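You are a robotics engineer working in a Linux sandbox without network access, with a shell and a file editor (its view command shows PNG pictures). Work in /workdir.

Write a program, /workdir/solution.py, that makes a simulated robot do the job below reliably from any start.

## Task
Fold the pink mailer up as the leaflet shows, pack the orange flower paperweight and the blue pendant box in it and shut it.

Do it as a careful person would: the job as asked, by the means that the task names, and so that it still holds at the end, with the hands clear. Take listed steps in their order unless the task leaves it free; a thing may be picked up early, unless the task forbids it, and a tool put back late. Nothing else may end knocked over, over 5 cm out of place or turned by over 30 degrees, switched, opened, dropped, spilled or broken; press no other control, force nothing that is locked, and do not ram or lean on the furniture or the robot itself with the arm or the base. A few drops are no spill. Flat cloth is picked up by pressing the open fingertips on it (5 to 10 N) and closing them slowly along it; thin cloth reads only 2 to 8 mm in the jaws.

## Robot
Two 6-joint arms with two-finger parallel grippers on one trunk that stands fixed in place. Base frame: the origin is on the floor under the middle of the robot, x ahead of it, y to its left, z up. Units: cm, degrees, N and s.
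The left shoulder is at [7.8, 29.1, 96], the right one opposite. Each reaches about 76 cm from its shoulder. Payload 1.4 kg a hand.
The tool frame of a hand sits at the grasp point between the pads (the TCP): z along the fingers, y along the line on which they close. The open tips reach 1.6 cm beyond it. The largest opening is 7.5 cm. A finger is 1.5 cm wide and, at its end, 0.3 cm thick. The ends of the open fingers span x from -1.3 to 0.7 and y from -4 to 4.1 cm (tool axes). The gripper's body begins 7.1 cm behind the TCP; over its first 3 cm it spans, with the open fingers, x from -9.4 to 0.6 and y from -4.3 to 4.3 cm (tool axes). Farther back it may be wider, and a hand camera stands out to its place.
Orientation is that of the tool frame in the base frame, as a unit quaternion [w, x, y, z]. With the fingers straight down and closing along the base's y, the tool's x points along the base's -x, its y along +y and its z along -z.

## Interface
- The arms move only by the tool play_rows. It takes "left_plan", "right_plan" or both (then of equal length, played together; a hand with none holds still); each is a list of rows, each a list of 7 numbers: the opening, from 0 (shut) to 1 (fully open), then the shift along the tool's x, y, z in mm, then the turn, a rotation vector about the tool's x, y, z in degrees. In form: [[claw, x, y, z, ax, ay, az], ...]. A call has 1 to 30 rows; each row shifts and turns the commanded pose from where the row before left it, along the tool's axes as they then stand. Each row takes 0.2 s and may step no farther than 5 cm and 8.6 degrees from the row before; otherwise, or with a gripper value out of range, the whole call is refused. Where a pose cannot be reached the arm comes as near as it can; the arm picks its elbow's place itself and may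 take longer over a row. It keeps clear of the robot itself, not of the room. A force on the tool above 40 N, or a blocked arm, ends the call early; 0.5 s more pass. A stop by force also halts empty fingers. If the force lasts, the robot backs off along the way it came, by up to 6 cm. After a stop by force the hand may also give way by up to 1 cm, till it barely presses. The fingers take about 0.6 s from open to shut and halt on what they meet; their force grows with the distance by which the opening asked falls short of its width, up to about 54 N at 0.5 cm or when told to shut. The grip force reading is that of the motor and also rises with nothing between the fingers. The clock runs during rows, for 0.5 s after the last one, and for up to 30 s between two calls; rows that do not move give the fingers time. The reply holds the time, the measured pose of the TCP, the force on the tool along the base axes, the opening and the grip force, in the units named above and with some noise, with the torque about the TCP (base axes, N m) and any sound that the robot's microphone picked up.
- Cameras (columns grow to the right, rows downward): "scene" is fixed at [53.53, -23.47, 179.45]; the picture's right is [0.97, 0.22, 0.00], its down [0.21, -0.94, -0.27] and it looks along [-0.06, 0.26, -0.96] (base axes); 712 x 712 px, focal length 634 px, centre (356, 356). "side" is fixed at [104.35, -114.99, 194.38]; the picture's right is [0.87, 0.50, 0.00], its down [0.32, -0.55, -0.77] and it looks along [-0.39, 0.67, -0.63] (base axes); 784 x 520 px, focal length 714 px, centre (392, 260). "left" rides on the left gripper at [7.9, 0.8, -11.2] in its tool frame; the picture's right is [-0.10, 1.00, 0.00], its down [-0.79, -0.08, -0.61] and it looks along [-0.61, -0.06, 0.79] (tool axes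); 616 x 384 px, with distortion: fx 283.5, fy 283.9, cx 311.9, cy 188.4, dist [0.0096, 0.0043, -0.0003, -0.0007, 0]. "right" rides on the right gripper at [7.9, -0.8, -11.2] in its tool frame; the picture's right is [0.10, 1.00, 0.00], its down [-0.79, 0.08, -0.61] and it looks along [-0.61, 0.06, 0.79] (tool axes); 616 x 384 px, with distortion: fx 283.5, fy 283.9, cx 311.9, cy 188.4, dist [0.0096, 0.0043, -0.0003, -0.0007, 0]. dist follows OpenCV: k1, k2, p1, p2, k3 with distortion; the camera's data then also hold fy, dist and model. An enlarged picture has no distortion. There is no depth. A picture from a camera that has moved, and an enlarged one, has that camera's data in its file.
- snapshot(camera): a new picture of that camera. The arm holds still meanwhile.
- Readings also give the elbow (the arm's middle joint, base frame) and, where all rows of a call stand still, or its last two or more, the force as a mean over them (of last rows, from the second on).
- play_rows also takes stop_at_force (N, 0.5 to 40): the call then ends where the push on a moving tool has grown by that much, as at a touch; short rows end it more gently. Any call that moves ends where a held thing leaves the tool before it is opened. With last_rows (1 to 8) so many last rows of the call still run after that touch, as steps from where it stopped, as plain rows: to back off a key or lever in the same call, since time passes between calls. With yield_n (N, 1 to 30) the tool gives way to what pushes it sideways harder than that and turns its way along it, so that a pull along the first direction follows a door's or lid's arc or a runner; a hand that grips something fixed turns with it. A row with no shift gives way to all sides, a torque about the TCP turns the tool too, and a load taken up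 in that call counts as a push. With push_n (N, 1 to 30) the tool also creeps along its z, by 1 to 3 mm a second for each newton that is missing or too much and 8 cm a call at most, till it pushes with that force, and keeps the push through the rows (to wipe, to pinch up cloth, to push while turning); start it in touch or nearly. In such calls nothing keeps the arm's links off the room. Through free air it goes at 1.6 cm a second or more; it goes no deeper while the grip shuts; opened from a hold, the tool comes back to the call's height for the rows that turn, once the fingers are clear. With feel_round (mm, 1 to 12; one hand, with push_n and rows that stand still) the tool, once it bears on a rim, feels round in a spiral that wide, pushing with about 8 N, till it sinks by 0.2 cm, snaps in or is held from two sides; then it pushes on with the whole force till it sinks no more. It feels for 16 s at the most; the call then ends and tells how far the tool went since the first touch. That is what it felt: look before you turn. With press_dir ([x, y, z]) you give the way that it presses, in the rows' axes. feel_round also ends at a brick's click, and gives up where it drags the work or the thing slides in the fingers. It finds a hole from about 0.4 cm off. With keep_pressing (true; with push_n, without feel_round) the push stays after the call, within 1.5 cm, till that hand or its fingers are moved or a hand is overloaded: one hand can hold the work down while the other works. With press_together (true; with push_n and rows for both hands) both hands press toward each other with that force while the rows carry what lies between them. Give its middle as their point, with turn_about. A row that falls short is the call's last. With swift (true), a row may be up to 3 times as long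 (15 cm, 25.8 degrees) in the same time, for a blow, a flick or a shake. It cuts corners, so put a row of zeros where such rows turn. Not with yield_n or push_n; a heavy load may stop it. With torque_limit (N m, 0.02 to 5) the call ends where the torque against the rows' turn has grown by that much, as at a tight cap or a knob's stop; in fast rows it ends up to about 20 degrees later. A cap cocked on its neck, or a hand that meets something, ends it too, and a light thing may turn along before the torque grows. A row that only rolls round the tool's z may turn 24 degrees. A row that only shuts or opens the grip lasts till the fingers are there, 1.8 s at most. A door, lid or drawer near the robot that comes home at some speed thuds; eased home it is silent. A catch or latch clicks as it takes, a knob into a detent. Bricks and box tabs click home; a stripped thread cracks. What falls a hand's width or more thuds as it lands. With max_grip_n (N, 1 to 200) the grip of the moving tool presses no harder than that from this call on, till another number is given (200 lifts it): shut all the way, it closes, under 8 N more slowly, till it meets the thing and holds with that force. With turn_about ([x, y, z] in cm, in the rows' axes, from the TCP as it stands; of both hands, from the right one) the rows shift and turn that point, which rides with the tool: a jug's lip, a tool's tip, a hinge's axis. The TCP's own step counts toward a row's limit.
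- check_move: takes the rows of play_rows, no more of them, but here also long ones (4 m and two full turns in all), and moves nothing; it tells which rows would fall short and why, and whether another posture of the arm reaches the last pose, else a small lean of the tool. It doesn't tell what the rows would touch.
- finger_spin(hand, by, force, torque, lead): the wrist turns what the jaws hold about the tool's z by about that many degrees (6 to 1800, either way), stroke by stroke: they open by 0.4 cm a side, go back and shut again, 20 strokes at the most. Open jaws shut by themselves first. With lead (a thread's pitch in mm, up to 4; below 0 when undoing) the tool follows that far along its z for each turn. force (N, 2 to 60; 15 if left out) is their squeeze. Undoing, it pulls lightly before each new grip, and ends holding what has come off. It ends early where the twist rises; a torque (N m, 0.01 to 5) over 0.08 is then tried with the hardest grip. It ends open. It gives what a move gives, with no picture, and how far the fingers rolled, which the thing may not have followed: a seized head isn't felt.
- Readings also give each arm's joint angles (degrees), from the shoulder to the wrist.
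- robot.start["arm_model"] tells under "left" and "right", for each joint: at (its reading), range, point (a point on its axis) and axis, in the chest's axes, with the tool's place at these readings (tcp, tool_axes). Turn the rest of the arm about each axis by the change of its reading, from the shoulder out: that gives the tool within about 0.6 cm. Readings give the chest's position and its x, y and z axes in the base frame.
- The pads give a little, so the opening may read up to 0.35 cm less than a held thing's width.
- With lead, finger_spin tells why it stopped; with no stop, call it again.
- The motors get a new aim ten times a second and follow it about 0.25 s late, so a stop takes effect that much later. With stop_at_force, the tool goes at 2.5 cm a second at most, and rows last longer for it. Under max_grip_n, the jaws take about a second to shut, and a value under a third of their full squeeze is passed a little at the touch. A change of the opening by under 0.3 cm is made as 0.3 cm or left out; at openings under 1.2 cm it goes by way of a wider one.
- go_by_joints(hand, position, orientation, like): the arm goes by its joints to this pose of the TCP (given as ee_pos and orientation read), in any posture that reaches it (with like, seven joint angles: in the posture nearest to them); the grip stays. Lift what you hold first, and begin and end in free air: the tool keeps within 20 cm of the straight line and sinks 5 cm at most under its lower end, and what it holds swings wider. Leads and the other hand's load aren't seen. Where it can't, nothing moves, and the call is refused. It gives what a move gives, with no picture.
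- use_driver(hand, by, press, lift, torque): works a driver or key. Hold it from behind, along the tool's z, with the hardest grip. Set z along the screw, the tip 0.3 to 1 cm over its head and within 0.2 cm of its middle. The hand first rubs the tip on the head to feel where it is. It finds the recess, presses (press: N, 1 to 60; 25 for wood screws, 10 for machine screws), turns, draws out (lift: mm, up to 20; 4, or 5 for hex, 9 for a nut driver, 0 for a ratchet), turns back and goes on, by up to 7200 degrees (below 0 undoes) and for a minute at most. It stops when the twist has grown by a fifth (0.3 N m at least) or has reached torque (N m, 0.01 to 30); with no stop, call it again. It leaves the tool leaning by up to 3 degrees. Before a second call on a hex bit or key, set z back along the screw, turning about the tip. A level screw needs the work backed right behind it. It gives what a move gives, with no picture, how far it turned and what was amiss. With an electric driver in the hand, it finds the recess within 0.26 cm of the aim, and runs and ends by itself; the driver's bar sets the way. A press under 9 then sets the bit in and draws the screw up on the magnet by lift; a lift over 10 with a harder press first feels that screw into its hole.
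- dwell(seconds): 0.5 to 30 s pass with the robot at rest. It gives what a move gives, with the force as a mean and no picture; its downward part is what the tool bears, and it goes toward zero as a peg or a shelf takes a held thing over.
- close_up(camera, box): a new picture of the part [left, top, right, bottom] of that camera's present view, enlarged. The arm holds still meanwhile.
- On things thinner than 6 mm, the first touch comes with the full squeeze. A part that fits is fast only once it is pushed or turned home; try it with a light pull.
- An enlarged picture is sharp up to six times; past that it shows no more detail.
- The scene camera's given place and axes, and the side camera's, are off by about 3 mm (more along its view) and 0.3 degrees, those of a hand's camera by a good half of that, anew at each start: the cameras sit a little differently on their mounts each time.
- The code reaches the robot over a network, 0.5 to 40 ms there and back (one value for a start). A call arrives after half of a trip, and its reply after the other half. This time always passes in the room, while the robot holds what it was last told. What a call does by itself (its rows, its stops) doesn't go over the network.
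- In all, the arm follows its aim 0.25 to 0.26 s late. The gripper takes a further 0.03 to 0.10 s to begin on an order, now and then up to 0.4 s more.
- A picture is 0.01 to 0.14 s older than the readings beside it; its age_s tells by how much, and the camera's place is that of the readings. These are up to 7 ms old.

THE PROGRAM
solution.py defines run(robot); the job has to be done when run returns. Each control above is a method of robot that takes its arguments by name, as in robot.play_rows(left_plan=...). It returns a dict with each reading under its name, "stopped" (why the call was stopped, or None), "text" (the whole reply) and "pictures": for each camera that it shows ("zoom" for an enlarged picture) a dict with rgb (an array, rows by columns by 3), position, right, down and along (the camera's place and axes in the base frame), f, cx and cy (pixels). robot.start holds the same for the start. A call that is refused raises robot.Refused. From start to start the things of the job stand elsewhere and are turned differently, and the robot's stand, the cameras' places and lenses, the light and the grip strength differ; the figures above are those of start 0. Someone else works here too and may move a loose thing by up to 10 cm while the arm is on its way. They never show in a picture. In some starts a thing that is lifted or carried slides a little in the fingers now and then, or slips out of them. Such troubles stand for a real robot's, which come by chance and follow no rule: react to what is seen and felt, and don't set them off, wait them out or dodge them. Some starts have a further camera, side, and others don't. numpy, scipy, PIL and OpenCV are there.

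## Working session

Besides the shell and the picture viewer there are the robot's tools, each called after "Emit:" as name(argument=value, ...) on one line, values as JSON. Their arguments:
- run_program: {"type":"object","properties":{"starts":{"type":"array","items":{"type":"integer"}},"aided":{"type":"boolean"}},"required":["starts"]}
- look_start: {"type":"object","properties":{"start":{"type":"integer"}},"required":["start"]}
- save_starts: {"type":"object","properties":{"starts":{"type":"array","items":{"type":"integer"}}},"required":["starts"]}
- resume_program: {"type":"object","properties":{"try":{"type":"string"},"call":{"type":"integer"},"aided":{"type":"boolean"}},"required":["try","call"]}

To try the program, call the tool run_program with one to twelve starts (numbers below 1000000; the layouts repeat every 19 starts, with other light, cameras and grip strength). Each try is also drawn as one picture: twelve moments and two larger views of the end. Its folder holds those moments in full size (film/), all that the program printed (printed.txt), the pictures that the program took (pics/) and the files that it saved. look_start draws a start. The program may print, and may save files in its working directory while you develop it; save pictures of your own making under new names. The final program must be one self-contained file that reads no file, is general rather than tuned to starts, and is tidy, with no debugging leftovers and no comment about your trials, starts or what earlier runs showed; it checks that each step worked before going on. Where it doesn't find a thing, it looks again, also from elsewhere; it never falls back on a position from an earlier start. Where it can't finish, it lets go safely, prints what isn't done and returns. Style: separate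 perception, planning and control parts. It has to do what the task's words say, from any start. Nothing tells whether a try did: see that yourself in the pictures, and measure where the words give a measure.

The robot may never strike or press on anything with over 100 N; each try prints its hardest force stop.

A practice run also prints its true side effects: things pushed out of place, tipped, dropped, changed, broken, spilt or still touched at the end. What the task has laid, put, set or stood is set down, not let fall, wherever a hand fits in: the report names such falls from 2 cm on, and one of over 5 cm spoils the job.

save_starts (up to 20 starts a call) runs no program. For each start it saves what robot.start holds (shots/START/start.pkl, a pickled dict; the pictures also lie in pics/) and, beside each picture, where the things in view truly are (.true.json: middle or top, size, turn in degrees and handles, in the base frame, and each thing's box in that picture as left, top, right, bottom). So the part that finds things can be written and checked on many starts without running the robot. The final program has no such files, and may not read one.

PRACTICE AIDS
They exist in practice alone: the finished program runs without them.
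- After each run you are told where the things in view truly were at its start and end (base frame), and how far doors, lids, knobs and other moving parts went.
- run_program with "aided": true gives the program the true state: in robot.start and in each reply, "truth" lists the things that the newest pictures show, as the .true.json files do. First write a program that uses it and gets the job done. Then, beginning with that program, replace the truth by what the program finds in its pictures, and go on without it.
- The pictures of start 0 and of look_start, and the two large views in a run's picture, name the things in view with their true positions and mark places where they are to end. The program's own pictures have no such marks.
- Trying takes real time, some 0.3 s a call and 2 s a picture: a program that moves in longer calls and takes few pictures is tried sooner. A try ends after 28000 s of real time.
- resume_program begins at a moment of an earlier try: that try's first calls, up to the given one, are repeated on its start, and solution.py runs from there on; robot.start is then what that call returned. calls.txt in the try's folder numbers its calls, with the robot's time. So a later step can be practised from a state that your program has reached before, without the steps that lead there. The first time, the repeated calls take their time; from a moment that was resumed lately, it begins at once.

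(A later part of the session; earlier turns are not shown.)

```bash
cd /workdir && cat src/f_skills.py
```

```text
# ============================================================================ control: skills

EMPTY = 0.1  # what shut jaws read with nothing between them
BACK_OFF = -4.5 * Z  # in the hand's axes


class Hands(Body):
    """Carries out plans."""

    def __init__(self, robot):
        super().__init__(robot)
        self.eyes = Eyes(robot, self.arms)
        self.helper, self.held, self.pinching, self.way_back = None, None, False, BACK_OFF
        self.failures = 0  # of the step in hand
        self.locked = set()  # the sides whose tabs have clicked home

    def approach(self, scene, hand, pose):
        """Brings a hand near the mailer, and makes sure that this hasn't been moved meanwhile."""
        self.travel(scene, hand, pose)
        if self.failures < 3 and not self.helper and not self.eyes.in_place(scene.mailer):
            raise Moved("the mailer isn't where it was")

    def rest(self, scene):
        """Takes both arms out of the way, the upper one first."""
        for hand in sorted(SIDE, key=lambda hand: -self.arms[hand].tip[2]) * 3:
            arm = self.arms[hand]
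            try:
                if not arm.at_rest:
                    self.travel(scene, hand, Pose(*forward(hand, REST), FULL_GAP))
                if arm.adrift:
                    self.send_afresh(hand)
            except (Stuck, self.robot.Refused):
                with suppress(Stuck):
                    self.move(hand, [arm.aim.but(3 * Z - 3 * arm.aim.R[:, 2], load=NO_LOAD)], step=1.5)

    def release(self, scene):
        """Frees both hands from whatever they hold or press on, the helping one last."""
        for hand in sorted(SIDE, key=lambda hand: hand == self.helper):
            arm = self.arms[hand]
            if scene.distance(arm.tip) < 5:
                with suppress(Stuck):
                    self.let_go(hand, min(max(arm.gap + 1.5, 3), FULL_GAP))
        self.helper = None

    def enter(self, hand, poses, step=1.0):
        """Leads a hand exactly through poses at which it should meet nothing yet."""
        arm = self.arms[hand]
        self.trim(hand, 0.3, 1)
        self.move(hand, [*poses, poses[-1]], step)
        if np.linalg.norm(arm.tip - arm.aim.tip) > 1.8:
            raise Stuck(f"the {hand} hand met something on its way in")
        self.trim(hand, 0.3, 1)

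    def pinch(self, hand, force, thickness=CARD):
        """Shuts the jaws on card, and makes sure that they have it."""
        self.set_jaws(hand, 0, force)
        if not EMPTY < self.arms[hand].gap < thickness + 0.5:
            raise Stuck(f"the {hand} hand missed the card")

    def take_hold(self, scene, plan):
        hand, hold, poses = OTHER[plan.hand], plan.hold, plan.hold_poses
        self.approach(scene, hand, poses[0])
        self.helper, self.way_back = hand, (poses[0].tip - poses[1].tip) @ poses[1].R
        self.enter(hand, poses[1:2], 1.2)
        gap = 0 if hold.pinch else poses[1].gap
        if hold.pinch:
            self.pinch(hand, hold.pinch, hold.thickness)
        turning = [pose.but(gap=0) for pose in poses[2:5] if pose.load.any()]
        self.move(hand, [poses[1].but(gap=gap, load=-hold.press * Z), *turning], step=0.6, swing=3)
        self.held, self.pinching = self.arms[hand].aim, bool(hold.pinch)

    def let_go(self, hand, gap=PINCH_GAP, way=BACK_OFF):
        """Unloads a hand, opens it if it is shut on something, and draws it back."""
        arm = self.arms[hand]
        pose = arm.aim.but(load=NO_LOAD)
        if hand == self.helper:
            self.helper, way = None, self.way_back
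        if arm.gap > EMPTY and pose.gap < arm.gap - 0.1:
            self.move(hand, [pose] + [pose.but(gap=gap)] * 3, max_grip_n=200)
            pose = pose.but(gap=gap)
        self.move(hand, [pose, pose.but(pose.R @ way)], step=1.5)

    def work(self, hand, poses, step=1.0, swing=4.0, share=1.0, **options):
        """Moves the working hand while the helping one takes up its sideways push."""
        if not self.helper:
            return self.move(hand, poses, step, swing, **options)
        arm, helper, held = self.arms[hand], self.arms[self.helper], self.held
        for attempt in (poses, poses[-1:]):
            rows, helper_rows = [], []
            for pose in attempt:
                part = arm.rows_along([pose], step, swing)
                push = -share * pose.load[:3] * [1, 1, 0]
                twist = np.cross(pose.tip - held.tip, push) * self.pinching
                loads = np.linspace(helper.aim.load, np.r_[push[:2], held.load[2], twist], len(part) + 1)[1:]
                rows += part
                helper_rows += [row for load in loads for row in helper.rows_to(held.but(load=load))]
            if self.play({hand: rows, self.helper: helper_rows}, **options):
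                return True
        return False

    def steer(self, hand, poses, most, tolerance=0.3, tries=2, step=1.0):
        """Leads the fingertips through poses, pushing harder, up to a limit, where they lag behind."""
        arm, extra = self.arms[hand], np.zeros(3)
        for pose in poses:
            for _ in range(tries + 2 * (pose is poses[-1])):
                load = pose.load[:3] + extra
                load *= min(1, most / max(np.linalg.norm(load), 1e-6))
                self.work(hand, [pose.but(load=load)], step)
                lag = pose.tip - arm.tip
                extra = load - pose.load[:3] + 0.7 * np.linalg.solve(arm.compliance() + 0.08 * np.eye(3), lag)
                if np.linalg.norm(lag) < tolerance:
                    break

    def push_along(self, hand, poses, ways, force, lead=5):
        """Pushes the fingertips along a path, aiming just ahead of them, and harder where they stall."""
        arm, path = self.arms[hand], finely([pose.but(load=way) for pose, way in zip(poses, ways)], 0.25)
        tips, last = np.array([pose.tip for pose in path]), len(path) - 1
        at, push, aside, stalls = 0, force, np.zeros(3), 0
        while at < last - 1 and stalls < 6:
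            aim = min(at + lead, last)
            way = unit(path[at].load[:3])
            self.work(hand, [path[aim].but(load=push * way + aside)], step=1.3, swing=6)
            now = at + np.linalg.norm(tips[at:aim + 8] - arm.tip, axis=1).argmin()
            off, tangent = tips[now] - arm.tip, unit(tips[min(now + 2, last)] - tips[max(now - 2, 0)])
            aside = 0.7 * aside + 0.5 * np.linalg.solve(arm.compliance() + 0.08 * np.eye(3), off - tangent * (off @ tangent))
            aside /= max(np.linalg.norm(aside) / 2.5, 1)
            push = np.clip(push + 2.2 * (0.8 - min((now - at) / (aim - at), 1.3)), 0, 2 * force + 7)
            stalls = 0 if now > at + 1 else stalls + 1
            at = now
        return at >= last - 3

    def lift_edge(self, scene, plan):
        hand, low = plan.hand, plan.poses[1]
        down = -STRADDLE_PRESS * Z

        def rolled(angle, share=1.0):
            T = turn(plan.along, angle)
            tip = plan.foot + T @ (low.tip - plan.foot)
            return Pose(tip, T @ low.R, 0, np.r_[down, share * np.cross(plan.foot - tip, down)])

        self.approach(scene, hand, plan.poses[0])
        self.move(hand, [low.but(0.4 * Z), low.but(0.4 * Z)], step=1)
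        self.trim(hand)
        self.move(hand, [low.but(load=-4 * Z), low.but(load=down)], step=1)
        self.set_jaws(hand, 0, (16, 19, 14)[self.failures % 3])
        self.move(hand, [rolled(0, share) for share in (0.3, 0.6, 0.8, 1)] + [rolled(angle) for angle in np.arange(2.5, plan.roll + 2.6, 2.5)])
        self.wait(3)
        last = self.arms[hand].aim.but(gap=FULL_GAP)
        self.move(hand, [last] * 3, max_grip_n=200)
        self.move(hand, [last.but(load=NO_LOAD), plan.poses[-1].but(gap=FULL_GAP)], step=1.5)

    def sweep(self, scene, plan):
        """Folds a panel well past its place and holds it there, so that it springs back to its place."""
        hand, entry = plan.hand, len(plan.poses) - len(plan.angles)
        self.take_hold(scene, plan)
        self.travel(scene, hand, plan.poses[0])
        self.trim(hand, 0.3, 1)
        self.move(hand, plan.poses[1:entry], step=0.9)
        self.trim(hand, 0.25, 1)
        self.push_along(hand, plan.poses[entry - 1:], plan.ways[:1] + plan.ways, plan.force)
        self.wait(10)
        clear = np.abs(plan.angles - (SPRING_BACK * plan.angles[-1] - 22)).argmin()
        back = plan.poses[entry + clear:-1][::-1]
        self.work(hand, [*back, back[-1].but(-0.5 * plan.ways[clear] - 5 * back[-1].R[:, 2])], step=1.5)
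        self.let_go(self.helper)

    def turn_pinched(self, hand, poses, grip, swing):
        """Pinches card at the first pose, turns it through the others, holds it there, and lets go of it on the way back."""
        self.pinch(hand, grip)
        turning = [pose.but(gap=0) for pose in poses[1:]]
        self.work(hand, turning, step=0.6, swing=swing)
        self.wait(10)
        self.work(hand, turning[-2:-4:-1], step=0.6, swing=swing)
        self.let_go(hand, poses[0].gap)

    def turn_by_ear(self, scene, plan):
        self.take_hold(scene, plan)
        for mailer, poses in plan.strokes:
            self.travel(scene.having(mailer), plan.hand, poses[0])
            self.enter(plan.hand, poses[1:3], 0.9)
            self.turn_pinched(plan.hand, poses[2:], 28, 3)
        self.let_go(self.helper)

    def turn_flap(self, scene, plan):
        self.take_hold(scene, plan)
        self.travel(scene, plan.hand, plan.poses[0])
        self.enter(plan.hand, plan.poses[1:2], 1.2)
        self.turn_pinched(plan.hand, plan.poses[1:], 35, 4)
        self.let_go(self.helper)

    def squeeze_flap(self, scene, plan):
        hand, poses = plan.hand, plan.poses
        if plan.hold:
            self.take_hold(scene, plan)
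        self.approach(scene, hand, poses[0])
        self.trim(hand)
        self.work(hand, poses[1:plan.shut], step=0.5, max_grip_n=20)
        self.work(hand, [poses[plan.shut]] * 3 + poses[plan.shut:plan.held + 1], step=0.6, swing=3, max_grip_n=25)
        self.wait(10)
        self.work(hand, [pose for pose in poses[plan.held + 1:] for _ in range(2)], max_grip_n=200)
        if plan.hold:
            self.let_go(self.helper)

    def shut_lid(self, scene, plan):
        hand, poses = plan.hand, plan.poses
        self.approach(scene, hand, poses[0])
        self.trim(hand)
        self.heard = ""
        for pose in poses[1:-1]:
            self.move(hand, [pose], step=0.4, swing=3)
        for force in (10, 18):
            self.move(hand, [poses[-2].but(load=-force * Z)] * 2)
        self.wait(10)
        self.move(hand, [poses[-2].but(load=NO_LOAD), poses[-1]])

    def crease_top(self, scene, plan):
        hand, poses = plan.hand, plan.creasing
        inward = -scene.mailer.way(outward(hand), 0)
        self.travel(scene, hand, poses[0])
        self.trim(hand, 0.3, 1)
        self.move(hand, poses[1:3], step=1)
        self.steer(hand, poses[3:-1], 5)
        presses = [poses[-2].but(load=side * inward - down * Z) for down, side in ((6, 3), (12, 6), (18, 9), (24, 10), (28, 8))]
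        self.work(hand, [pose for press in presses for pose in (press, press)] + [poses[-1].but(load=3 * inward - 26 * Z)], share=0.7)
        self.wait(10)
        last = poses[-1]
        self.work(hand, [last, last.but(2 * Z), last.but(3 * Z - 4 * last.R[:, 2])])

    def roll_in(self, scene, plan):
        """Rolls a creased side flap in and rocks the jaws on it; tells whether its tab clicked home."""
        hand, arm = plan.hand, self.arms[plan.hand]
        self.travel(scene, hand, plan.rolling[0])
        self.trim(hand)
        self.steer(hand, plan.rolling[1:], 6, step=0.6)
        self.heard = ""
        level, tilted = plan.rocking
        for grip in (12, 15, 19):
            self.work(hand, [tilted.but(gap=arm.gap + 0.6)] * 2, swing=3, max_grip_n=200)
            self.work(hand, [tilted] * 3, max_grip_n=grip)
            for _ in range(2):  # one stroke lifts the tab over the base, the other sinks it into its slot
                self.work(hand, [level.but((arm.tip - level.tip) * Z + 0.2 * Z, load=level.load + np.r_[3 * Z, 0, 0, 0])] * 2, swing=2)
                self.work(hand, [tilted.but(load=tilted.load - np.r_[1.5 * Z, 0, 0, 0])] * 2, swing=2)
                if "click" in self.heard:
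                    break
            if "click" in self.heard:
                break
        self.work(hand, [level.but(load=NO_LOAD)], swing=2)
        self.let_go(hand)
        return "click" in self.heard

    def fold_side(self, scene, plan):
        self.take_hold(scene, plan)
        standing = scene.mailer.folded({BACK: PROPPED + 2})
        if plan.creasing:
            self.crease_top(scene.having(standing), plan)
            standing = standing.folded(dict(zip(side_flap(plan.hand), CREASED)))
        if self.roll_in(scene.having(standing), plan):
            self.locked.add(plan.hand)
        self.let_go(self.helper)

    def shift(self, scene, plan):
        hand, poses = plan.hand, plan.poses
        self.approach(scene, hand, poses[0])
        self.enter(hand, poses[1:2], 1.5)
        self.pinch(hand, 20)
        self.move(hand, [pose.but(gap=0) for pose in poses[2:]], step=1.5, swing=4)
        self.let_go(hand, way=(poses[0].tip - poses[1].tip) @ poses[1].R)

    def pull_out(self, scene, plan):
        hand, (above, *sliding) = plan.hand, plan.poses
        pull = np.r_[TABLE_FRICTION * 2 * DRAG_PRESS * unit(sliding[-1].tip - sliding[0].tip), 0, 0, 0]
        self.take_hold(scene, plan)
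        self.travel(scene, hand, above)
        self.move(hand, [sliding[0].but(load=NO_LOAD), sliding[0]] + [pose.but(load=pose.load + pull) for pose in sliding + sliding[-1:]], step=0.5)
        self.let_go(hand)
        self.let_go(self.helper)

    def drag(self, scene, plan, press=DRAG_PRESS):
        routes = {"left": plan.poses, "right": plan.hold_poses}
        self.travel(scene, "left", routes["left"][0])
        self.approach(scene, "right", routes["right"][0])

        def pressed(poses):
            sliding = [b.but(load=press * (TABLE_FRICTION * unit(b.tip - a.tip) - Z)) for a, b in zip(poses[1:], poses[2:])]
            return [poses[1], poses[1].but(load=-press * Z), *sliding, sliding[-1], poses[-1], poses[-1].but(3 * Z)]

        self.move_both({hand: pressed(poses) for hand, poses in routes.items()}, step=0.8)

    def take_item(self, scene, plan, spot):
        """Grips an item, after looking on the way down whether it is still in its place; gives the hand's pose."""
        hand, item, arm = plan.hand, plan.item, self.arms[plan.hand]
        above, take = plan.poses[:2]
        self.travel(scene, hand, above)
        for lower in (take.but(2.8 * Z), None):
            seen = spot(self.eyes.view(hand), item.name) or spot(self.eyes.view("scene"), item.name)
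            off = np.inf if seen is None else np.linalg.norm(seen.foot - item.foot)
            if self.failures < 5 and (seen or lower) and (off > 1.5 or item.name == BOX and abs(wrap(seen.yaw - item.yaw, 180)) > 12):
                raise Moved(f"the {item.name} isn't where it was")
            if off < 1.5:
                take = plan.poses[1].but(take.R[:, 1] * ((seen.foot - item.foot) @ take.R[:, 1]))
            self.move(hand, [take.but(2.8 * Z) if lower else take] * 2, step=1.5 if lower else 0.8)
            self.trim(hand, 0.15 if lower else 0.2, 1 + bool(lower))
        if arm.tip[2] < take.tip[2] + 0.7:
            self.set_jaws(hand, 0, 14)
        if arm.aim.gap or abs(arm.gap - plan.width) > 0.9:
            self.move(hand, [take] * 3 + [above], step=1.5, max_grip_n=200)
            raise Stuck(f"the jaws missed the {item.name}")
        return take

    def carry(self, scene, plan, spot):
        """Takes an item and sets it down: in its new place, or back in the old one if the way there is barred."""
        hand, arm = plan.hand, self.arms[plan.hand]
        above, _, over, put = plan.poses
        take = self.take_item(scene, plan, spot)
        holds = lambda: abs(arm.gap - plan.width) < 0.9
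        for high, low in ((over, put), (above, take)):
            with suppress(Stuck):
                self.move(hand, [arm.aim.but(max(above.tip[2] - arm.aim.tip[2], 0) * Z, gap=0)], step=1.5)
                if holds():
                    self.travel(plan.others, hand, high.but(gap=0), plan.cargo)
                    self.trim(hand, 0.2, 1)
                if holds():
                    return self.set_down(hand, low)
        raise Stuck(f"the {plan.item.name} " + ("can't be set down" if holds() else "slipped out"))

    def set_down(self, hand, pose):
        arm = self.arms[hand]
        self.move(hand, [pose.but(gap=0), pose.but(gap=0, load=-2 * Z)], step=0.8)
        free = pose.but(gap=min(arm.gap + 1.1, FULL_GAP))
        self.move(hand, [free] * 3, max_grip_n=200)
        self.move(hand, [free.but((TABLE + CARRYING + 0.5 - pose.tip[2]) * Z)], step=1.2)
```

```bash
cd /workdir && cat src/g_job.py src/e_order.py
```

```text
# ============================================================================ the job


class Job:
    """Looks, chooses the next step, has it done, and looks again."""

    def __init__(self, robot):
        self.hands = Hands(robot)
        self.eyes, self.scene = self.hands.eyes, None
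        self.board, self.items, self.packed = None, {}, False

    @property
    def mailer(self):
        return self.scene.mailer

    def stages(self):
        return [
            ("find the things", self.get_ready),
            ("free the blank", self.free_blank),
            ("fold up the front wall", lambda: self.work_through(front_wall_step)),
            ("fold up the back wall", lambda: self.work_through(back_wall_step)),
            ("fold in the ears", lambda: self.work_through(ear_step)),
            ("roll in the sides", lambda: self.work_through(lambda folds, tries: side_step(folds, tries, self.hands.locked))),
            ("pack the paperweight and the pendant box", self.pack),
            ("fold in the lid's wings", lambda: self.work_through(wing_step)),
            ("tuck the lid in", lambda: self.work_through(lid_step)),
        ]

    # ---------------------------------------------------------------- looking

    def level(self, point):
        """The height of what would carry an item at a place."""
        on_board = self.board and self.board.block().distance(np.r_[point[:2], TABLE]) < 0.3
        return TABLE + (BOARD_HEIGHT if on_board else CARD if self.in_tray(point) else 0)

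    def in_tray(self, point):
        return (np.abs((point - self.mailer.origin) @ self.mailer.axes)[:2] < [WALL_U, HALF_DEPTH]).all()

    def spot(self, view, name):
        rim = np.array([self.mailer.at(u, v, 5.3) for u, v in product((-7.7, 7.7), (-4.9, 4.9))])
        return find_item(view, name, self.level, rim)

    def note_item(self, item):
        if item and (not self.scene.table or self.scene.table.distance(item.foot) < 0):
            self.items[item.name] = item
            self.scene.things[item.name] = item.block()
            return item
        return None

    def note_loose_things(self, view):
        """Takes in whatever a view from above shows of the leaflet, the board and the items."""
        if leaflet := find_leaflet(view, self.mailer):
            self.scene.things["leaflet"] = leaflet
        self.board = find_board(view, self.board)
        if self.board:
            self.scene.things["board"] = self.board.block()
        for name in SEATS:
            self.note_item(self.spot(view, name))

    def note_furniture(self, view):
        leaflet = find_leaflet(view, self.mailer)
        if leaflet:
            corner, axes = find_table(view, leaflet, self.mailer.origin)
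            self.scene.things.update(leaflet=leaflet, wall=Block((-TABLE_WIDTH - 30, -10, 0), (-TABLE_WIDTH, 80, 120), corner, axes))
            self.scene.table = Block((-TABLE_WIDTH, 0, -99), (0, 60, 99), corner, axes)

    def views_from_above(self):
        """Views of the whole table, with the arms at rest and then swung either way."""
        for swing in (0, -35, 30):
            for hand in SIDE:
                with suppress(Stuck):
                    self.hands.travel(self.scene, hand, Pose(*forward(hand, REST + [swing, 0, 0, 0, 0, 0]), FULL_GAP))
            yield self.eyes.view("scene")

    def views_of(self, point):
        """Ever more views of a place, and then of the whole table."""
        yield self.eyes.view("scene", point, 16)
        for hand in SIDE:
            plan = plan_viewpoint(self.scene, hand, point, 30)
            if plan.cost < FAIR:
                with suppress(Stuck):
                    self.hands.travel(self.scene, hand, plan.poses[0])
                view = self.eyes.view(hand)
                self.hands.rest(self.scene)
                yield view
        yield from self.views_from_above()

    def locate(self, name, near):
        """Looks for an item till it is seen."""
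        for view in self.views_of(near):
            if self.note_item(self.spot(view, name)):
                self.hands.rest(self.scene)
                return self.items[name]
        raise Stuck(f"the {name} isn't to be seen")

    def survey(self):
        """Finds everything from above."""
        for view in self.views_from_above():
            self.scene.mailer = fit_place(view, search_mailer(view, self.mailer, range(-180, 180, 4)))
            self.note_furniture(view)
            self.note_loose_things(view)
            if self.scene.table and self.board and len(self.items) == len(SEATS) and agreement(view, self.mailer, 0.5)[0] > 0.4:
                return
        if not self.scene.table:
            raise Stuck("the table and the leaflet aren't to be seen")

    def calibrate(self):
        """Looks at the flat blank with each hand's camera in several postures, and learns where the hands truly are."""
        for _ in range(3):
            self.hands.rest(self.scene)
            self.scene.mailer = self.find_mailer(self.eyes.view_of(self.mailer))[0]
            shots = [("scene", self.eyes.as_given("scene", self.mailer.at(0, 6), 27))]
            for hand in SIDE:
                for pose in plan_tour(self.scene, hand):
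                    with suppress(Stuck):
                        self.hands.travel(self.scene, hand, pose)
                        self.hands.wait(0.5)
                        shots.append((hand, self.eyes.as_given(hand)))
                self.hands.rest(self.scene)
            if self.eyes.in_place(self.mailer) and np.median(self.eyes.calibrate(self.mailer, shots)) > 0.6:
                self.scene.misreadings = {hand: arm.misreading for hand, arm in self.hands.arms.items()}
                return
        raise Stuck("the hands' cameras don't agree on where the mailer lies")

    def get_ready(self):
        self.scene = Scene(Mailer((40, 0), -90), {})
        self.survey()
        self.calibrate()
        self.look()

    def find_mailer(self, view):
        """The mailer's place as a view from above shows it, and that view; a new one if it has been moved out of it."""
        mailer = fit_place(view, self.mailer)
        if agreement(view, mailer)[0] > 0.6:
            return mailer, view
        whole = self.eyes.view("scene")
        found = fit_place(whole, search_mailer(whole, self.mailer, range(-100, 101, 4)))
        again = self.eyes.view_of(found)
        return max((mailer, view), (fit_place(again, found), again), key=lambda pair: agreement(pair[1], pair[0])[0])

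    def look(self, doubtful=()):
        """Takes the arms out of the way and sees how the mailer lies and is folded, and where the items are."""
        self.hands.rest(self.scene)
        mailer, above = self.find_mailer(self.eyes.view_of(self.mailer))
        self.scene.mailer = fit_mailer(above, [self.eyes.view_of(mailer, hand) for hand in SIDE], mailer, doubtful)
        if not self.packed:
            self.note_loose_things(self.eyes.view("scene"))

    # ---------------------------------------------------------------- folding

    def free_blank(self):
        """Slides the blank from under the leaflet's stand, if that rests on it."""
        for _ in range(4):
            if self.scene.things["leaflet"].distance(rim_points(self.mailer, slice(None))[0] + 0.5 * Z).min() > 0.3:
                return
            self.attempt(Step("pull the blank from under the leaflet", plan_pull_out, "pull_out", {}, None))

    def move_mailer(self, goal):
        """Takes the mailer toward a place, leg by leg, as long as that gets it nearer."""
        setbacks = 0
        while (left := stride(self.mailer.place, goal)) > 2 and setbacks < 3:
            plan = plan_move(self.scene, goal)
            if plan.cost > RISKY:
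                return
            (self.hands.drag if plan.hold_poses else self.hands.shift)(self.scene, plan)
            self.scene.mailer = self.mailer.put(plan.end)
            self.look()
            setbacks += stride(self.mailer.place, goal) > left - 1

    def make_room(self, planner, favourite, elsewhere=False):
        """A plan for a step, for which the mailer is first moved if it has to be, or if the step keeps failing where it is."""
        plan = planner(self.scene)
        for again in (False, True):
            if favourite is not None and (plan.cost > (FAIR if again else EASY) or elsewhere and not again):
                self.move_mailer(find_place(self.scene, planner, favourite, elsewhere and not again))
                plan = planner(self.scene)
        if plan.cost > RISKY:
            raise Stuck("the arms can't get at it")
        return plan

    def attempt(self, step, elsewhere=False):
        try:
            plan = self.make_room(step.planner, step.place, elsewhere)
            getattr(self.hands, step.skill)(self.scene, plan)
            self.scene.mailer = self.mailer.folded(step.folds)
        except Stuck as trouble:
            print(f"Trying to {step.name}: {trouble}")
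            self.hands.release(self.scene)
        self.look(step.folds)

    def work_through(self, next_step):
        """Takes steps, each chosen by the folds as they are seen, till none is left."""
        tries = Counter()
        while step := next_step(self.mailer.folds, tries):
            if tries[step.name] == 6:
                raise Stuck(f"failed to {step.name}")
            self.hands.failures = tries[step.name]
            self.attempt(step, tries[step.name] in (2, 4))
            tries[step.name] += 1

    # ---------------------------------------------------------------- packing

    def is_packed(self, item):
        return all(self.in_tray(corner) for corner in item.corners())

    def next_carry(self, loose):
        """The plan that brings an item into the tray, or first to a place from which that is easier."""
        def planner(scene):
            plan = cheapest(plan_packing(scene, item) for item in loose)
            return plan if plan.cost < EASY else cheapest([plan, plan_parking(scene, plan.item)])

        return self.make_room(planner, TRAY_PLACE)

    def pack(self):
        """Carries the items into the tray till both are seen lying in it."""
        places = {name: self.items[name].foot if name in self.items else self.mailer.origin for name in SEATS}
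        for attempt in range(12):
            items = [self.locate(name, place) for name, place in places.items()]
            places = {item.name: item.foot for item in items}
            loose = [item for item in items if not self.is_packed(item)]
            if not loose:
                self.packed = True
                for name in SEATS:
                    del self.scene.things[name]
                return
            self.hands.failures = max(attempt - 3, 0)
            try:
                plan = self.next_carry(loose)
                self.hands.carry(self.scene, plan, self.spot)
                places[plan.item.name] = plan.foot
                del self.scene.things[plan.item.name]
            except Stuck as trouble:
                print(f"Trying to pack: {trouble}")
                self.hands.release(self.scene)
            self.look()
        raise Stuck("failed to pack " + " and ".join(item.name for item in loose))


def run(robot):
    job = Job(robot)
    stages = job.stages()
    for done, (_, stage) in enumerate(stages):
        try:
            stage()
        except Stuck as trouble:
            job.hands.release(job.scene)
            job.hands.rest(job.scene)
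            print(f"Stopped: {trouble}. Not done: " + "; ".join(name for name, _ in stages[done:]) + ".")
            return
    print("The mailer is folded, packed and shut.")


# ============================================================================ planning: what comes next, and where

FLAT_PLACE, TRAY_PLACE, LID_PLACE = (38, 12, -78), (43, 14, -82), (44, 12, -80)  # where the arms reach well
TIPPED = {LID: 34, TUCK: 84}
FRONT_EARS, BACK_EARS = ("left front ear", "right front ear"), ("left back ear", "right back ear")
WINGS = ("left lid wing", "right lid wing")
SPLAYED = dict.fromkeys(FRONT_EARS, -40)  # by the side flaps, when the front wall is folded far over
RAISED = 10  # the fold from which a fingertip fits under a panel's edge


class Step:
    """One thing to do to the mailer: its planner, the skill that carries the plan out, and the folds that it should leave."""

    def __init__(self, name, planner, skill, folds, place):
        self.name, self.planner, self.skill, self.folds, self.place = name, planner, skill, folds, place


def find_place(scene, planner, favourite, elsewhere):
    """A free place for the mailer, near a favourite one, at which a step is easy; else the least hard one."""
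    places = favourite + np.array([(x, y, yaw) for x in range(-14, 9, 2) for y in range(-36, 16, 3) for yaw in range(-48, 49, 8)])
    room = scene.room_for(places)
    rank = np.linalg.norm((places - favourite) * [1, 0.5, 0.35], axis=1) + beyond(-room, -4, 1.2) + np.where(room < 0.6, np.inf, 0)
    rank[stride(places, scene.mailer.place) < 5 * elsewhere] = np.inf
    best, least, chance = scene.mailer.place, np.inf, np.random.default_rng(0)
    for count in range(50):
        if least < EASY + min(count, 10):
            break
        if count < 22 and np.isfinite(rank.min()):
            place = places[rank.argmin()]
            rank += 8 * np.exp(-(stride(places, place) / 4.5) ** 2)
            rank[(places == place).all(1)] = np.inf
        else:
            nearby = best + chance.normal(0, [1.5, 2, 7], (40, 3))
            place = nearby[np.minimum(scene.room_for(nearby), 0.4).argmax()]
        cost = planner(scene.having(scene.mailer.put(place))).cost
        if cost < least:
            best, least = place, cost
    return best


def lift_step(panel, roll):
    return Step(f"raise the edge of the {panel}", lambda scene: plan_lift_edge(scene, panel, roll), "lift_edge", {panel: 16}, FLAT_PLACE)


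def front_wall_step(folds, tries):
    name = "fold up the front wall"
    if folds[FRONT] < RAISED:
        return lift_step(FRONT, 42)
    if folds[FRONT] < 83:
        return Step(name, lambda scene: plan_front_wall(scene, 157 + 3 * min(tries[name], 2)), "sweep", {FRONT: 92, **SPLAYED}, FLAT_PLACE)
    return None


def plan_back_ear_lift(scene):
    """Raises the edge of that ear by which the back wall is easier to fold up."""
    plans = []
    for ear in BACK_EARS:
        plans.append(plan_lift_edge(scene, ear, 36))
        plans[-1].cost = max(plans[-1].cost, plan_back_wall(scene.having(scene.mailer.folded({ear: 16})), ear).cost)
    return cheapest(plans)


def back_wall_step(folds, tries):
    name, ear = "fold up the back wall", max(BACK_EARS, key=folds.get)
    if folds[BACK] > (38 if tries[name] < 2 else 30):
        return None
    if folds[ear] < RAISED and folds[BACK] < 14:
        return Step("raise the edge of a back ear", plan_back_ear_lift, "lift_edge", dict.fromkeys(BACK_EARS, 8), FLAT_PLACE)
    return Step(name, lambda scene: plan_back_wall(scene, ear), "turn_by_ear", {BACK: 42, ear: 27}, FLAT_PLACE)


def ear_step(folds, tries):
    for side in SIDE:
        if sum(folds[panel] for panel in side_flap(side)) < RAISED:
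            return lift_step(side + " inner wall", 40)
    for ear in FRONT_EARS + BACK_EARS[::-1]:
        if folds[ear] < 76:
            name = "fold in the " + ear
            return Step(name, lambda scene: plan_ear(scene, ear, 152 + 4 * min(tries[name], 2)), "sweep", {ear: 89}, TRAY_PLACE)
    return None


def side_step(folds, tries, locked):
    for side in ("right", "left"):
        name, (outer, top, inner) = f"roll in the {side} side", side_flap(side)
        if folds[outer] + folds[top] + folds[inner] < RAISED:
            return lift_step(inner, 40)
        if folds[outer] < 75 or side not in locked and (tries[name] < 2 or folds[top] + folds[inner] < 160):
            return Step(name, lambda scene: plan_side(scene, side), "fold_side", {BACK: 90, **dict(zip(side_flap(side), ROLLED))}, TRAY_PLACE)
    return None


def wing_step(folds, tries):
    for wing in WINGS:
        if folds[wing] < 45:
            return Step("bend the " + wing, lambda scene: plan_turn_wing(scene, wing, 108), "turn_flap", {wing: 62}, LID_PLACE)
        if folds[wing] < 80:
            return Step("fold in the " + wing, lambda scene: plan_squeeze_wing(scene, wing), "squeeze_flap", {wing: 90}, LID_PLACE)
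    return None


def plan_tuck_flap_before_shutting(scene):
    """The mailer is hard to move once its lid is tipped, so its place has to do for shutting too."""
    plan = plan_squeeze_tuck_flap(scene)
    plan.cost = max(plan.cost, plan_shut(scene.having(scene.mailer.folded(TIPPED))).cost)
    return plan


def lid_step(folds, tries):
    if folds[LID] > 83:
        for flap in (TUCK, *WINGS):
            if folds[flap] < 60:
                raise Stuck(f"the {flap} sticks out")
        return None
    if folds[LID] < 20 and folds[TUCK] < 35:
        return Step("bend the tuck flap", lambda scene: plan_turn_tuck_flap(scene, 90), "turn_flap", {TUCK: 49}, LID_PLACE)
    if folds[LID] < 20:
        return Step("fold in the tuck flap", plan_tuck_flap_before_shutting, "squeeze_flap", TIPPED, LID_PLACE)
    return Step("shut the lid", plan_shut, "shut_lid", {LID: 91, TUCK: 88, **dict.fromkeys(WINGS, 90)}, LID_PLACE)
```

```bash
cd /workdir && cat src/b_model.py src/b_sight.py src/b_eyes.py
```

```text
# ============================================================================ the mailer

TABLE = 74.0
CARD = 0.3  # thickness
HALF_DEPTH, EAR_U, WALL_U, TOP_U, INNER_U, WING_U = 5.15, 8.49, 8.83, 14.12, 14.81, 7.7
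LID_V, TUCK_V = 10.46, 20.42


def blank_panels():
    """name: (parent, point on the crease, way out from it, outline); u to the right, v to the lid."""

    def both(half):
        return half + [(-u, v) for u, v in half[::-1]]

    ear = [(8.5, 5.5), (12.83, 5.5), (13.22, 5.92), (13.22, 8.67), (10.8, 10.07), (8.5, 10.25)]
    front = both([(0.3, -9.35), (0.78, -9.64), (1.07, -10.37), (8.5, -10.37), (8.5, -5.15)])
    tuck = both([(7.24, 20.42), (7.24, 22.86), (7.07, 23.7), (6.6, 24.42), (5.88, 24.89), (5.04, 25.06)])
    panels = {
        "base": (None, (0, 0), (0, 0), both([(8.83, -5.15), (8.83, 5.15)])),
        "front wall": ("base", (0, -HALF_DEPTH), (0, -1), front),
        "back wall": ("base", (0, HALF_DEPTH), (0, 1), both([(8.5, 5.15), (8.5, 10.46)])),
        "lid": ("back wall", (0, LID_V), (0, 1), both([(7.74, 10.46), (7.74, 20.42)])),
        "tuck flap": ("lid", (0, TUCK_V), (0, 1), tuck),
    }
    for side, s in (("right", 1), ("left", -1)):
        for name, parent, crease, outline in (
            ("front ear", "front wall", EAR_U, [(u, -v) for u, v in ear[::-1]]),
            ("back ear", "back wall", EAR_U, ear),
            ("outer wall", "base", WALL_U, [(8.83, -5.15), (9.4, -5.28), (14.12, -5.28), (14.12, 5.28), (9.4, 5.28), (8.83, 5.15)]),
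            ("wall top", side + " outer wall", TOP_U, [(14.12, -4.9), (14.81, -4.87), (14.81, 4.87), (14.12, 4.9)]),
            ("inner wall", side + " wall top", INNER_U, [(14.81, -4.87), (19.88, -4.56), (19.88, 4.56), (14.81, 4.87)]),
            ("lid wing", "lid", WING_U, [(7.74, 10.7), (8.5, 10.85), (9.15, 11.2), (9.85, 11.8), (10.6, 12.6), (12.08, 14.96), (12.08, 18.2), (7.74, 19.75)]),
        ):
            panels[f"{side} {name}"] = (parent, (s * crease, 0), (s, 0), [(s * u, v) for u, v in outline[::s]])
    flat = lambda points: np.pad(np.array(points, float), [(0, 0)] * (np.ndim(points) - 1) + [(0, 1)])
    return {name: (parent, flat(at), flat(way), flat(outline)) for name, (parent, at, way, outline) in panels.items()}


PANELS = blank_panels()
PANEL_SIDES = {name: ConvexHull(panel[3][:, :2]).equations for name, panel in PANELS.items()}


class Mailer:
    """Where the mailer lies and how far each crease is folded."""

    def __init__(self, xy, yaw, folds=()):
        self.origin, self.yaw = np.array([xy[0], xy[1], TABLE]), yaw
        self.axes = turn(Z, yaw)
        self.folds = {name: 0.0 for name in PANELS}
        self.folds.update(folds)

    def folded(self, changes):
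        return Mailer(self.origin, self.yaw, {**self.folds, **changes})

    @property
    def place(self):
        return np.r_[self.origin[:2], self.yaw]

    def put(self, place):
        return Mailer(place[:2], place[2], self.folds)

    def at(self, u, v, height=0.0):
        return self.origin + self.axes @ [u, v, height]

    def way(self, u, v, up=0.0):
        return self.axes @ [u, v, up]

    def frames(self):
        """For each panel the (origin, axes) that take a point of the flat blank to its place."""
        frames = {"base": (self.origin + CARD / 2 * Z, self.axes)}
        for name, (parent, crease, way, _) in PANELS.items():
            if parent:
                origin, axes = frames[parent]
                fold = turn(np.cross(way, Z), self.folds[name])
                frames[name] = (origin + axes @ (crease - fold @ crease), axes @ fold)
        return frames

    def on(self, panel, u, v, inward=0.0):
        """The place of a panel's point, which is given as on the flat blank."""
        origin, axes = self.frames()[panel]
        return origin + axes @ [u, v, inward]

    def facing(self, panel):
        """The way that a panel's inner face looks."""
        return self.frames()[panel][1][:, 2]

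    def distances(self, points):
        """For each panel, how far points are from it."""
        distances = {}
        for name, (origin, axes) in self.frames().items():
            local = (points - origin) @ axes
            beside = (local[..., :2] @ PANEL_SIDES[name][:, :2].T + PANEL_SIDES[name][:, 2]).max(-1)
            distances[name] = np.hypot(np.maximum(beside, 0), local[..., 2]) - CARD / 2
        return distances


# ============================================================================ perception: pictures


class View:
    """A picture without distortion or colour cast, and the camera that took it."""

    def __init__(self, picture):
        self.eye = np.array(picture["position"], float)
        self.axes = np.array([picture["right"], picture["down"], picture["along"]], float).T
        self.f, self.centre, rgb = picture["f"], np.array([picture["cx"], picture["cy"]], float), picture["rgb"]
        if "dist" in picture:
            matrix = lambda fy: np.array([[self.f, 0, picture["cx"]], [0, fy, picture["cy"]], [0, 0, 1]])
            rgb = cv2.undistort(rgb, matrix(picture["fy"]), np.array(picture["dist"]), None, matrix(self.f))
        rgb = cv2.GaussianBlur(rgb.astype(np.float32), (0, 0), 0.7) + 1
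        some = rgb[::4, ::4].reshape(-1, 3)
        greys = some[(some.min(1) > 0.8 * some.max(1)) & (some.max(1) > 0.6 * np.percentile(some.max(1), 90))]
        rgb /= np.median(greys, 0) if len(greys) > 100 else np.percentile(some, 90)
        self.red, self.green, self.blue = np.moveaxis(rgb, -1, 0)
        self.bright, self.size = rgb.max(-1), np.array(rgb.shape[1::-1])
        self.vivid = 1 - rgb.min(-1) / self.bright
        warm, cool = 1 - self.green / self.red, (self.blue - self.green) / self.red
        self.pink = np.clip((warm + 1.2 * np.minimum(cool, 0) - 3 * np.maximum(cool - 0.17, 0) - 0.04) / 0.16, 0, 1)
        dark = opened((self.bright < 0.42) & (self.pink < 0.5) & (self.vivid < 0.25) | (self.bright < 0.12), 7)
        self.hidden = cv2.dilate(dark.astype(np.uint8), np.ones((5, 5))).astype(np.float32)

    def moved(self, pivot, shift, twist):
        """The same picture, with the camera turned about a point and shifted."""
        view = copy.copy(self)
        view.eye, view.axes = pivot + shift + twist @ (self.eye - pivot), twist @ self.axes
        return view

    def depth(self, points):
        return (points - self.eye) @ self.axes[:, 2]

    def project(self, points):
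        local = (points - self.eye) @ self.axes
        return self.centre + self.f * local[..., :2] / np.maximum(local[..., 2:], 0.1)

    def on_level(self, pixels, height):
        """The points at a height that are seen at these pixels."""
        flat = (np.asarray(pixels, float) - self.centre) / self.f
        rays = np.concatenate([flat, np.ones_like(flat[..., :1])], -1) @ self.axes.T
        return self.eye + rays * (height - self.eye[2]) / np.minimum(rays[..., 2:], -0.05)

    def read(self, layer, pixels, outside=0.0):
        """A layer's values at a table of pixels."""
        return cv2.remap(np.float32(layer), np.float32(pixels), None, cv2.INTER_LINEAR, borderValue=outside)


def opened(mask, width):
    disc = cv2.getStructuringElement(cv2.MORPH_ELLIPSE, (width, width))
    return cv2.morphologyEx(mask.astype(np.uint8), cv2.MORPH_OPEN, disc) > 0


def patches(mask, least=30):
    """The pixels of each connected patch of a mask, the largest first."""
    _, labels, stats, _ = cv2.connectedComponentsWithStats(mask.astype(np.uint8))
    return [np.argwhere(labels == k)[:, ::-1] for k in 1 + np.argsort(-stats[1:, 4])[:20] if stats[k, 4] >= least]


# ============================================================================ perception: the mailer


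def rim_samples():
    """Points along the rims of both faces of all panels: their panels, places on the blank, and directions."""
    samples = []
    for k, (_, _, _, outline) in enumerate(PANELS.values()):
        for a, b in zip(outline, np.roll(outline, -1, 0)):
            count = max(1, round(np.linalg.norm(b - a) / 0.6))
            samples += [(k, a + (n + 0.5) / count * (b - a) + face * CARD / 2 * Z, unit(b - a)) for n in range(count) for face in (1, -1)]
    return [np.array(column) for column in zip(*samples)]


def slab(name):
    """The planes that bound a panel, and which of them look pink: the faces and creases do, the cut edges don't."""
    hull = ConvexHull(PANELS[name][3][:, :2])
    outside = hull.points[hull.simplices].mean(1) + 0.1 * hull.equations[:, :2]
    creases = np.any([(outside @ sides[:, :2].T + sides[:, 2]).max(1) < 0 for sides in PANEL_SIDES.values()], 0)
    return np.r_[np.insert(hull.equations, 2, 0, 1), [[0, 0, 1, -CARD / 2], [0, 0, -1, -CARD / 2]]], np.r_[creases, True, True]


RIM_PANELS, RIM_POINTS, RIM_WAYS = rim_samples()
SLABS = {name: slab(name) for name in PANELS}


def rim_points(mailer, which):
    origins, axes = (np.array(part)[RIM_PANELS[which]] for part in zip(*mailer.frames().values()))
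    return origins + apply(axes, RIM_POINTS[which]), apply(axes, RIM_WAYS[which])


def cast_rays(mailer, eye, targets):
    """How far each ray from an eye through a target gets, and whether it ends on pink."""
    rays = unit(targets - eye)
    reach, pink = np.full(len(rays), np.inf), np.zeros(len(rays), bool)
    for name, (origin, axes) in mailer.frames().items():
        planes, coloured = SLABS[name]
        rate = rays @ axes @ planes[:, :3].T + 1e-12
        crossing = -((eye - origin) @ axes @ planes[:, :3].T + planes[:, 3]) / rate
        entries = np.where(rate < 0, crossing, 0)
        entry = entries.max(1)
        hit = (entry < np.where(rate > 0, crossing, np.inf).min(1)) & (entry < reach)
        reach[hit], pink[hit] = entry[hit], coloured[entries[hit].argmax(1)]
    return reach, pink


class Edges:
    """The borders of pink that a view should show of the mailer, each matched with one within reach in the picture."""

    def __init__(self, mailer, view, reach, panels=PANELS):
        which = np.flatnonzero(np.isin(RIM_PANELS, [list(PANELS).index(name) for name in panels]))
        points, ways = rim_points(mailer, which)
        across, margin = unit(np.cross(ways, points - view.eye)), max(reach / 3, 0.07)
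        (near, pink), (far, other) = (cast_rays(mailer, view.eye, points + s * margin * across) for s in (1, -1))
        shown = (pink != other) & (np.minimum(near, far) > np.linalg.norm(points - view.eye, axis=1) - 0.5 - 3 * margin)
        steps = np.linspace(-1, 1, 25) * (reach + 2 * margin)
        lines = view.project(points[:, None] + steps[:, None] * (np.where(pink, -1, 1)[:, None] * across)[:, None])
        shown &= (view.depth(points) > 4) & (view.read(view.hidden, lines, 1).max(1) < 0.5)
        profile, span = view.read(view.pink, lines)[shown], max(1, round(12 * margin / (reach + 2 * margin)))
        fall = profile[:, :-2 * span] - profile[:, 2 * span:]
        middles = steps[span:-span]
        peak = (fall - 0.2 * (middles / reach) ** 2).argmax(1)
        self.strength = fall[np.arange(len(fall)), peak]
        weights = np.maximum(fall - 0.4 * self.strength[:, None], 1e-6) * (np.abs(middles - middles[peak, None]) < 1.5 * margin)
        self.offsets = weights @ middles / weights.sum(1)
        pixels_per_cm = (lines[shown, 13] - lines[shown, 11]) / (steps[13] - steps[11])
        self.found = lines[shown, 12] + self.offsets[:, None] * pixels_per_cm
        normals = unit(view.project(points + 0.05 * ways) - view.project(points))[shown, ::-1] * [1, -1]
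        self.gauge = normals * view.depth(points[shown])[:, None] / view.f
        self.which, self.reach = which[shown], reach

    def misses(self, mailer, view):
        """How far the matched borders lie from those of a mailer, in cm."""
        return ((view.project(rim_points(mailer, self.which)[0]) - self.found) * self.gauge).sum(1)

    @property
    def matches(self):
        return np.clip(self.strength / 0.5, 0, 1) * np.exp(-((self.offsets / self.reach) ** 2))


def adjust(model, spreads, reaches, start=None):
    """The values for which a model, which gives pairs of mailer and view, fits the pictures; spreads say how far from zero they are likely."""
    x, spreads = np.zeros(len(spreads)) if start is None else start.copy(), np.array(spreads, float)
    for reach in reaches:
        edges = [Edges(mailer, view, reach) for mailer, view in model(x)]
        misses = lambda x: np.concatenate([e.misses(*pair) for e, pair in zip(edges, model(x))])
        miss, trust = misses(x), np.concatenate([np.clip(e.strength / 0.4 - 0.5, 0, 1) for e in edges])
        slopes = np.array([(misses(x + 0.01 * step) - miss) / 0.01 for step in np.diag(spreads)]).T
        scale, change = max(reach / 4, 0.06), np.zeros(len(x))
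        for wide in (3, 2, 1, 1, 1):
            weights = trust / ((wide * scale) ** 2 + (miss + slopes @ change) ** 2) / 4
            change = -np.linalg.solve(slopes.T * weights @ slopes + np.eye(len(x)), slopes.T * weights @ miss + x / spreads)
        x += change * spreads
    return x


def search_mailer(view, mailer, turns):
    """The place, anywhere in a view, at which the mailer's shape covers the pink best."""
    cell, count = 0.4, 170
    pink = view.pink - 0.4 * (1 - view.pink) * (1 - view.hidden)
    reach = np.linspace(-1, 1, 2 * count + 1) * count * cell
    seen = view.read(pink, view.project(mailer.origin + reach[:, None, None] * Y + reach[:, None] * X))
    options = []
    for angle in turns:
        turned, shape = Mailer(mailer.origin, mailer.yaw + angle, mailer.folds), np.zeros((count + 1, count + 1), np.float32)
        for name, (origin, axes) in turned.frames().items():
            shadow = view.on_level(view.project(origin + PANELS[name][3] @ axes.T), TABLE) - mailer.origin
            cv2.fillPoly(shape, [np.int32(8 * (shadow[:, :2] / cell + count / 2))], 1, shift=3)
        shape -= 0.5 * (cv2.dilate(shape, np.ones((5, 5))) - shape)
        _, score, _, corner = cv2.minMaxLoc(cv2.matchTemplate(seen, shape, cv2.TM_CCORR))
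        options.append((score, angle, corner))
    _, angle, corner = max(options)
    return Mailer(mailer.origin[:2] + (np.array(corner) - count / 2) * cell, mailer.yaw + angle, mailer.folds)


def carried_by(panel):
    """A panel and all that hang on it."""
    return [panel] + [name for child, (parent, *_) in PANELS.items() if parent == panel for name in carried_by(child)]


def nudged(mailer, x):
    """A mailer with its place, its turn and, as far as they are given, its folds changed."""
    changes = np.r_[0, x[3:], np.zeros(len(PANELS))]
    return Mailer(mailer.origin[:2] + x[:2], mailer.yaw + x[2], {name: fold + change for (name, fold), change in zip(mailer.folds.items(), changes)})


def panned(view, twist):
    return view.moved(view.eye, 0, rot_exp(twist))


def fit_place(view, mailer):
    return nudged(mailer, adjust(lambda x: [(nudged(mailer, x), view)], [1, 1, 3], (1.2, 0.7, 0.45, 0.3)))


def cover(view, mailer):
    """By how many square cm the pink outweighs the rest within the mailer's outline; on its base, anything may lie."""
    shape = np.zeros(view.pink.shape, np.uint8)
    for name, (origin, axes) in mailer.frames().items():
        corners = origin + PANELS[name][3] @ axes.T
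        cv2.fillPoly(shape, [np.int32(8 * view.project(corners))], 2 if name == "base" else 1, shift=3)
    votes = np.where(shape == 2, 1, 2 * view.pink - 1)[(shape > 0) & (view.hidden < 0.5)]
    return votes.sum() * (view.depth(mailer.origin) / view.f) ** 2


def search_fold(views, mailer, panel):
    """The fold of a panel at which it, and what hangs on it, matches the views best."""

    def likeness(angle):
        state = mailer.folded({panel: angle})
        matches = np.concatenate([Edges(state, view, 0.25, PANELS if panel == "lid" else carried_by(panel)).matches for view in views])
        return (matches - 0.35).sum() + 0.7 * sum(cover(view, state) for view in views) - abs(angle - mailer.folds[panel]) / 20

    lowest = 0 if PANELS[panel][0] == "base" else -52 if "ear" in panel or panel == "lid" else -12
    return max(np.arange(lowest, 121, 2 if panel in ("back wall", "lid") else 4), key=likeness)


def ill_fitting(views, mailer):
    """The panels whose borders aren't where the views should show them."""
    edges = [Edges(mailer, view, 0.3) for view in views]
    matches, panels = np.concatenate([e.matches for e in edges]), np.concatenate([RIM_PANELS[e.which] for e in edges])
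    return [name for k, name in enumerate(PANELS) if k and (panels == k).sum() > 8 and matches[panels == k].mean() < 0.3]


def fit_mailer(above, others, mailer, doubtful=()):
    """The mailer as views show it, from a guess that may be far out at the folds of the doubtful panels."""
    mailer = fit_place(above, mailer)
    others = [panned(view, adjust(lambda x: [(mailer, panned(view, x))], [0.5] * 3, (0.8, 0.5, 0.3))) for view in others]
    for panel in doubtful:
        mailer = mailer.folded({panel: search_fold((above, *others), mailer, panel)})
    spreads = [0.5, 0.5, 2] + [6 if name in doubtful else 2.5 for name in PANELS][1:]

    def model(x):
        state, twists = nudged(mailer, x[:len(spreads)]), x[len(spreads):].reshape(-1, 3)
        return [(state, above)] + [(state, panned(view, twist)) for view, twist in zip(others, twists)]

    fitted = model(adjust(model, spreads + [0.3] * 3 * len(others), (0.6, 0.45, 0.3, 0.2, 0.2)))
    mailer, views = fitted[0][0], [view for _, view in fitted]
    more = [panel for panel in ill_fitting(views, mailer) if panel not in doubtful]
    return fit_mailer(above, views[1:], mailer, [panel for panel in PANELS if panel in (*doubtful, *more)]) if more else mailer


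def agreement(view, mailer, reach=0.3):
    """The share of the mailer's borders that a view shows in their places, and their number."""
    matches = Edges(mailer, view, reach).matches
    return matches.sum() / (len(matches) + 5), len(matches)


# ============================================================================ perception: the cameras


FINGER_ENDS = np.array([(0.6, 3.97, 0.05), (0.6, -3.97, 0.05)])  # of open fingers, as the hand's camera sees them


def find_finger_end(view, near):
    """The pixel at which a dark finger ends against something light; not a number where there is no such end."""
    u, v = np.int32(near)
    window = view.bright[v - 16:v + 30, u - 20:u + 21]
    dark, light = np.percentile(window[-5:], 15), np.median(window[:4])
    cover = np.clip((0.75 * light + 0.25 * dark - window) / max(0.5 * (light - dark), 0.01), 0, 1)
    widths, rows = cover.sum(1), np.arange(len(cover))
    if light < 2.2 * dark or widths[:3].max() > 1:
        return np.full(2, np.nan)
    end = np.interp(2.5, np.maximum.accumulate(widths), rows)
    middles = cover @ np.arange(41) / np.maximum(widths, 0.1)
    return np.array([u - 20 + np.interp(end + np.arange(2, 7), rows, middles).mean(), v - 16 + end])


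class Eyes:
    """Takes pictures, and knows by how much the cameras' given places are off."""

    def __init__(self, robot, arms):
        self.robot, self.arms = robot, arms
        self.lenses = {camera: View(robot.start["pictures"][camera]) for camera in ("scene", *SIDE)}
        self.errors = {camera: np.zeros(6) for camera in self.lenses}
        self.mounts = {}
        for hand, arm in arms.items():
            view, (tip, R) = self.lenses[hand], arm.read_pose
            self.mounts[hand] = (view.eye - tip) @ R, R.T @ view.axes

    def corrected(self, camera, view, error, misreading=None):
        """A view from where its camera truly is."""
        view = copy.copy(view)
        if camera in SIDE:
            (tip, R), (place, axes) = (misreading or self.arms[camera].misreading).true_pose(view.joints), self.mounts[camera]
            view.eye, view.axes = tip + R @ place, R @ axes
        view.eye, view.axes = view.eye + view.axes @ error[:3], view.axes @ rot_exp(error[3:])
        return view

    def window(self, camera, around, half):
        """The part of a camera's picture that reaches so far round a point."""
        lens = copy.copy(self.lenses[camera])
        if camera in SIDE:
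            (tip, R), (place, axes) = self.arms[camera].pose, self.mounts[camera]
            lens.eye, lens.axes = tip + R @ place, R @ axes
        middle, reach = lens.project(around), half * lens.f / lens.depth(around)
        box = np.clip([middle - reach, middle + reach], 0, lens.size)
        return [int(edge) for edge in box.ravel()] if (box[1] - box[0]).min() > 40 else None

    def as_given(self, camera, around=None, half=0.0):
        """A camera's whole view, or an enlarged part of it."""
        box = half and self.window(camera, around, half)
        view = View(self.robot.close_up(camera=camera, box=box)["pictures"]["zoom"] if box else self.robot.snapshot(camera=camera)["pictures"][camera])
        if camera in SIDE:
            place, axes = self.mounts[camera]
            R = view.axes @ axes.T
            view.joints = inverse(camera, view.eye - R @ place, R)[0] - JOINT_PLAY * self.arms[camera].rub
        return view

    def view(self, camera, around=None, half=0.0):
        return self.corrected(camera, self.as_given(camera, around, half), self.errors[camera])

    def view_of(self, mailer, camera="scene"):
        points = rim_points(mailer, slice(None))[0]
        middle = (points.min(0) + points.max(0)) / 2
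        return self.view(camera, middle, np.linalg.norm(points - middle, axis=1).max() + 2)

    def in_place(self, mailer):
        """Whether the mailer still lies where it is taken to be."""
        view = self.view_of(mailer)
        seen = fit_place(view, mailer)
        share, count = agreement(view, seen)
        return count < 40 or share > 0.4 and np.linalg.norm(seen.origin - mailer.origin) < 0.45 and abs(seen.yaw - mailer.yaw) < 2

    def mounting_error(self, hand, views):
        """How far a hand's camera sits from its given place, by where it sees the open fingers, and how unsure that is."""
        (place, axes), lens = self.mounts[hand], self.lenses[hand]
        ends = (FINGER_ENDS - place) @ axes
        pixels = lambda shift: lens.centre + lens.f * (ends - shift)[:, :2] / (ends - shift)[:, 2:]
        seen = np.array([[find_finger_end(view, near) for near in pixels(0)] for view in views]).reshape(-1, 2, 2)
        if np.isfinite(seen).sum(0).min() < 2:
            return np.zeros(3), 0.2
        return least_squares(lambda shift: (pixels(shift) - np.nanmedian(seen, 0)).ravel(), np.zeros(3)).x, 0.04

    def calibrate(self, mailer, shots):
        """Finds the cameras' errors and the arms' misreadings for which pictures, as given, all show the same mailer."""
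        mounts = {hand: self.mounting_error(hand, [view for camera, view in shots if camera == hand]) for hand in SIDE}

        def parts(x):
            errors, misreadings = {"scene": x[3:9]}, {"scene": None}
            for hand, values in zip(SIDE, x[9:].reshape(2, 15)):
                errors[hand], misreadings[hand] = values[:6] + np.r_[mounts[hand][0], 0, 0, 0], Misreading(hand, values[6:12], values[12:])
            return errors, misreadings

        def model(x):
            state, (errors, misreadings) = nudged(mailer, x[:3]), parts(x)
            return [(state, self.corrected(camera, view, errors[camera], misreadings[camera])) for camera, view in shots]

        spreads = [1, 1, 1, 0.3, 0.3, 0.5, 0.3, 0.3, 0.3]
        for hand in SIDE:
            spreads += [mounts[hand][1]] * 3 + [0.17] * 3 + [0.4] * 3 + [2.5] * 3 + [0.4, 0.3, 0.2]
        x = adjust(model, spreads, (4, 4, 3, 2, 1.4, 1, 0.7, 0.5, 0.4, 0.3, 0.3))
        self.errors, misreadings = parts(x)
        for hand, arm in self.arms.items():
            arm.learn(misreadings[hand])
        return [agreement(view, state, 0.5)[0] for state, view in model(x)]
```

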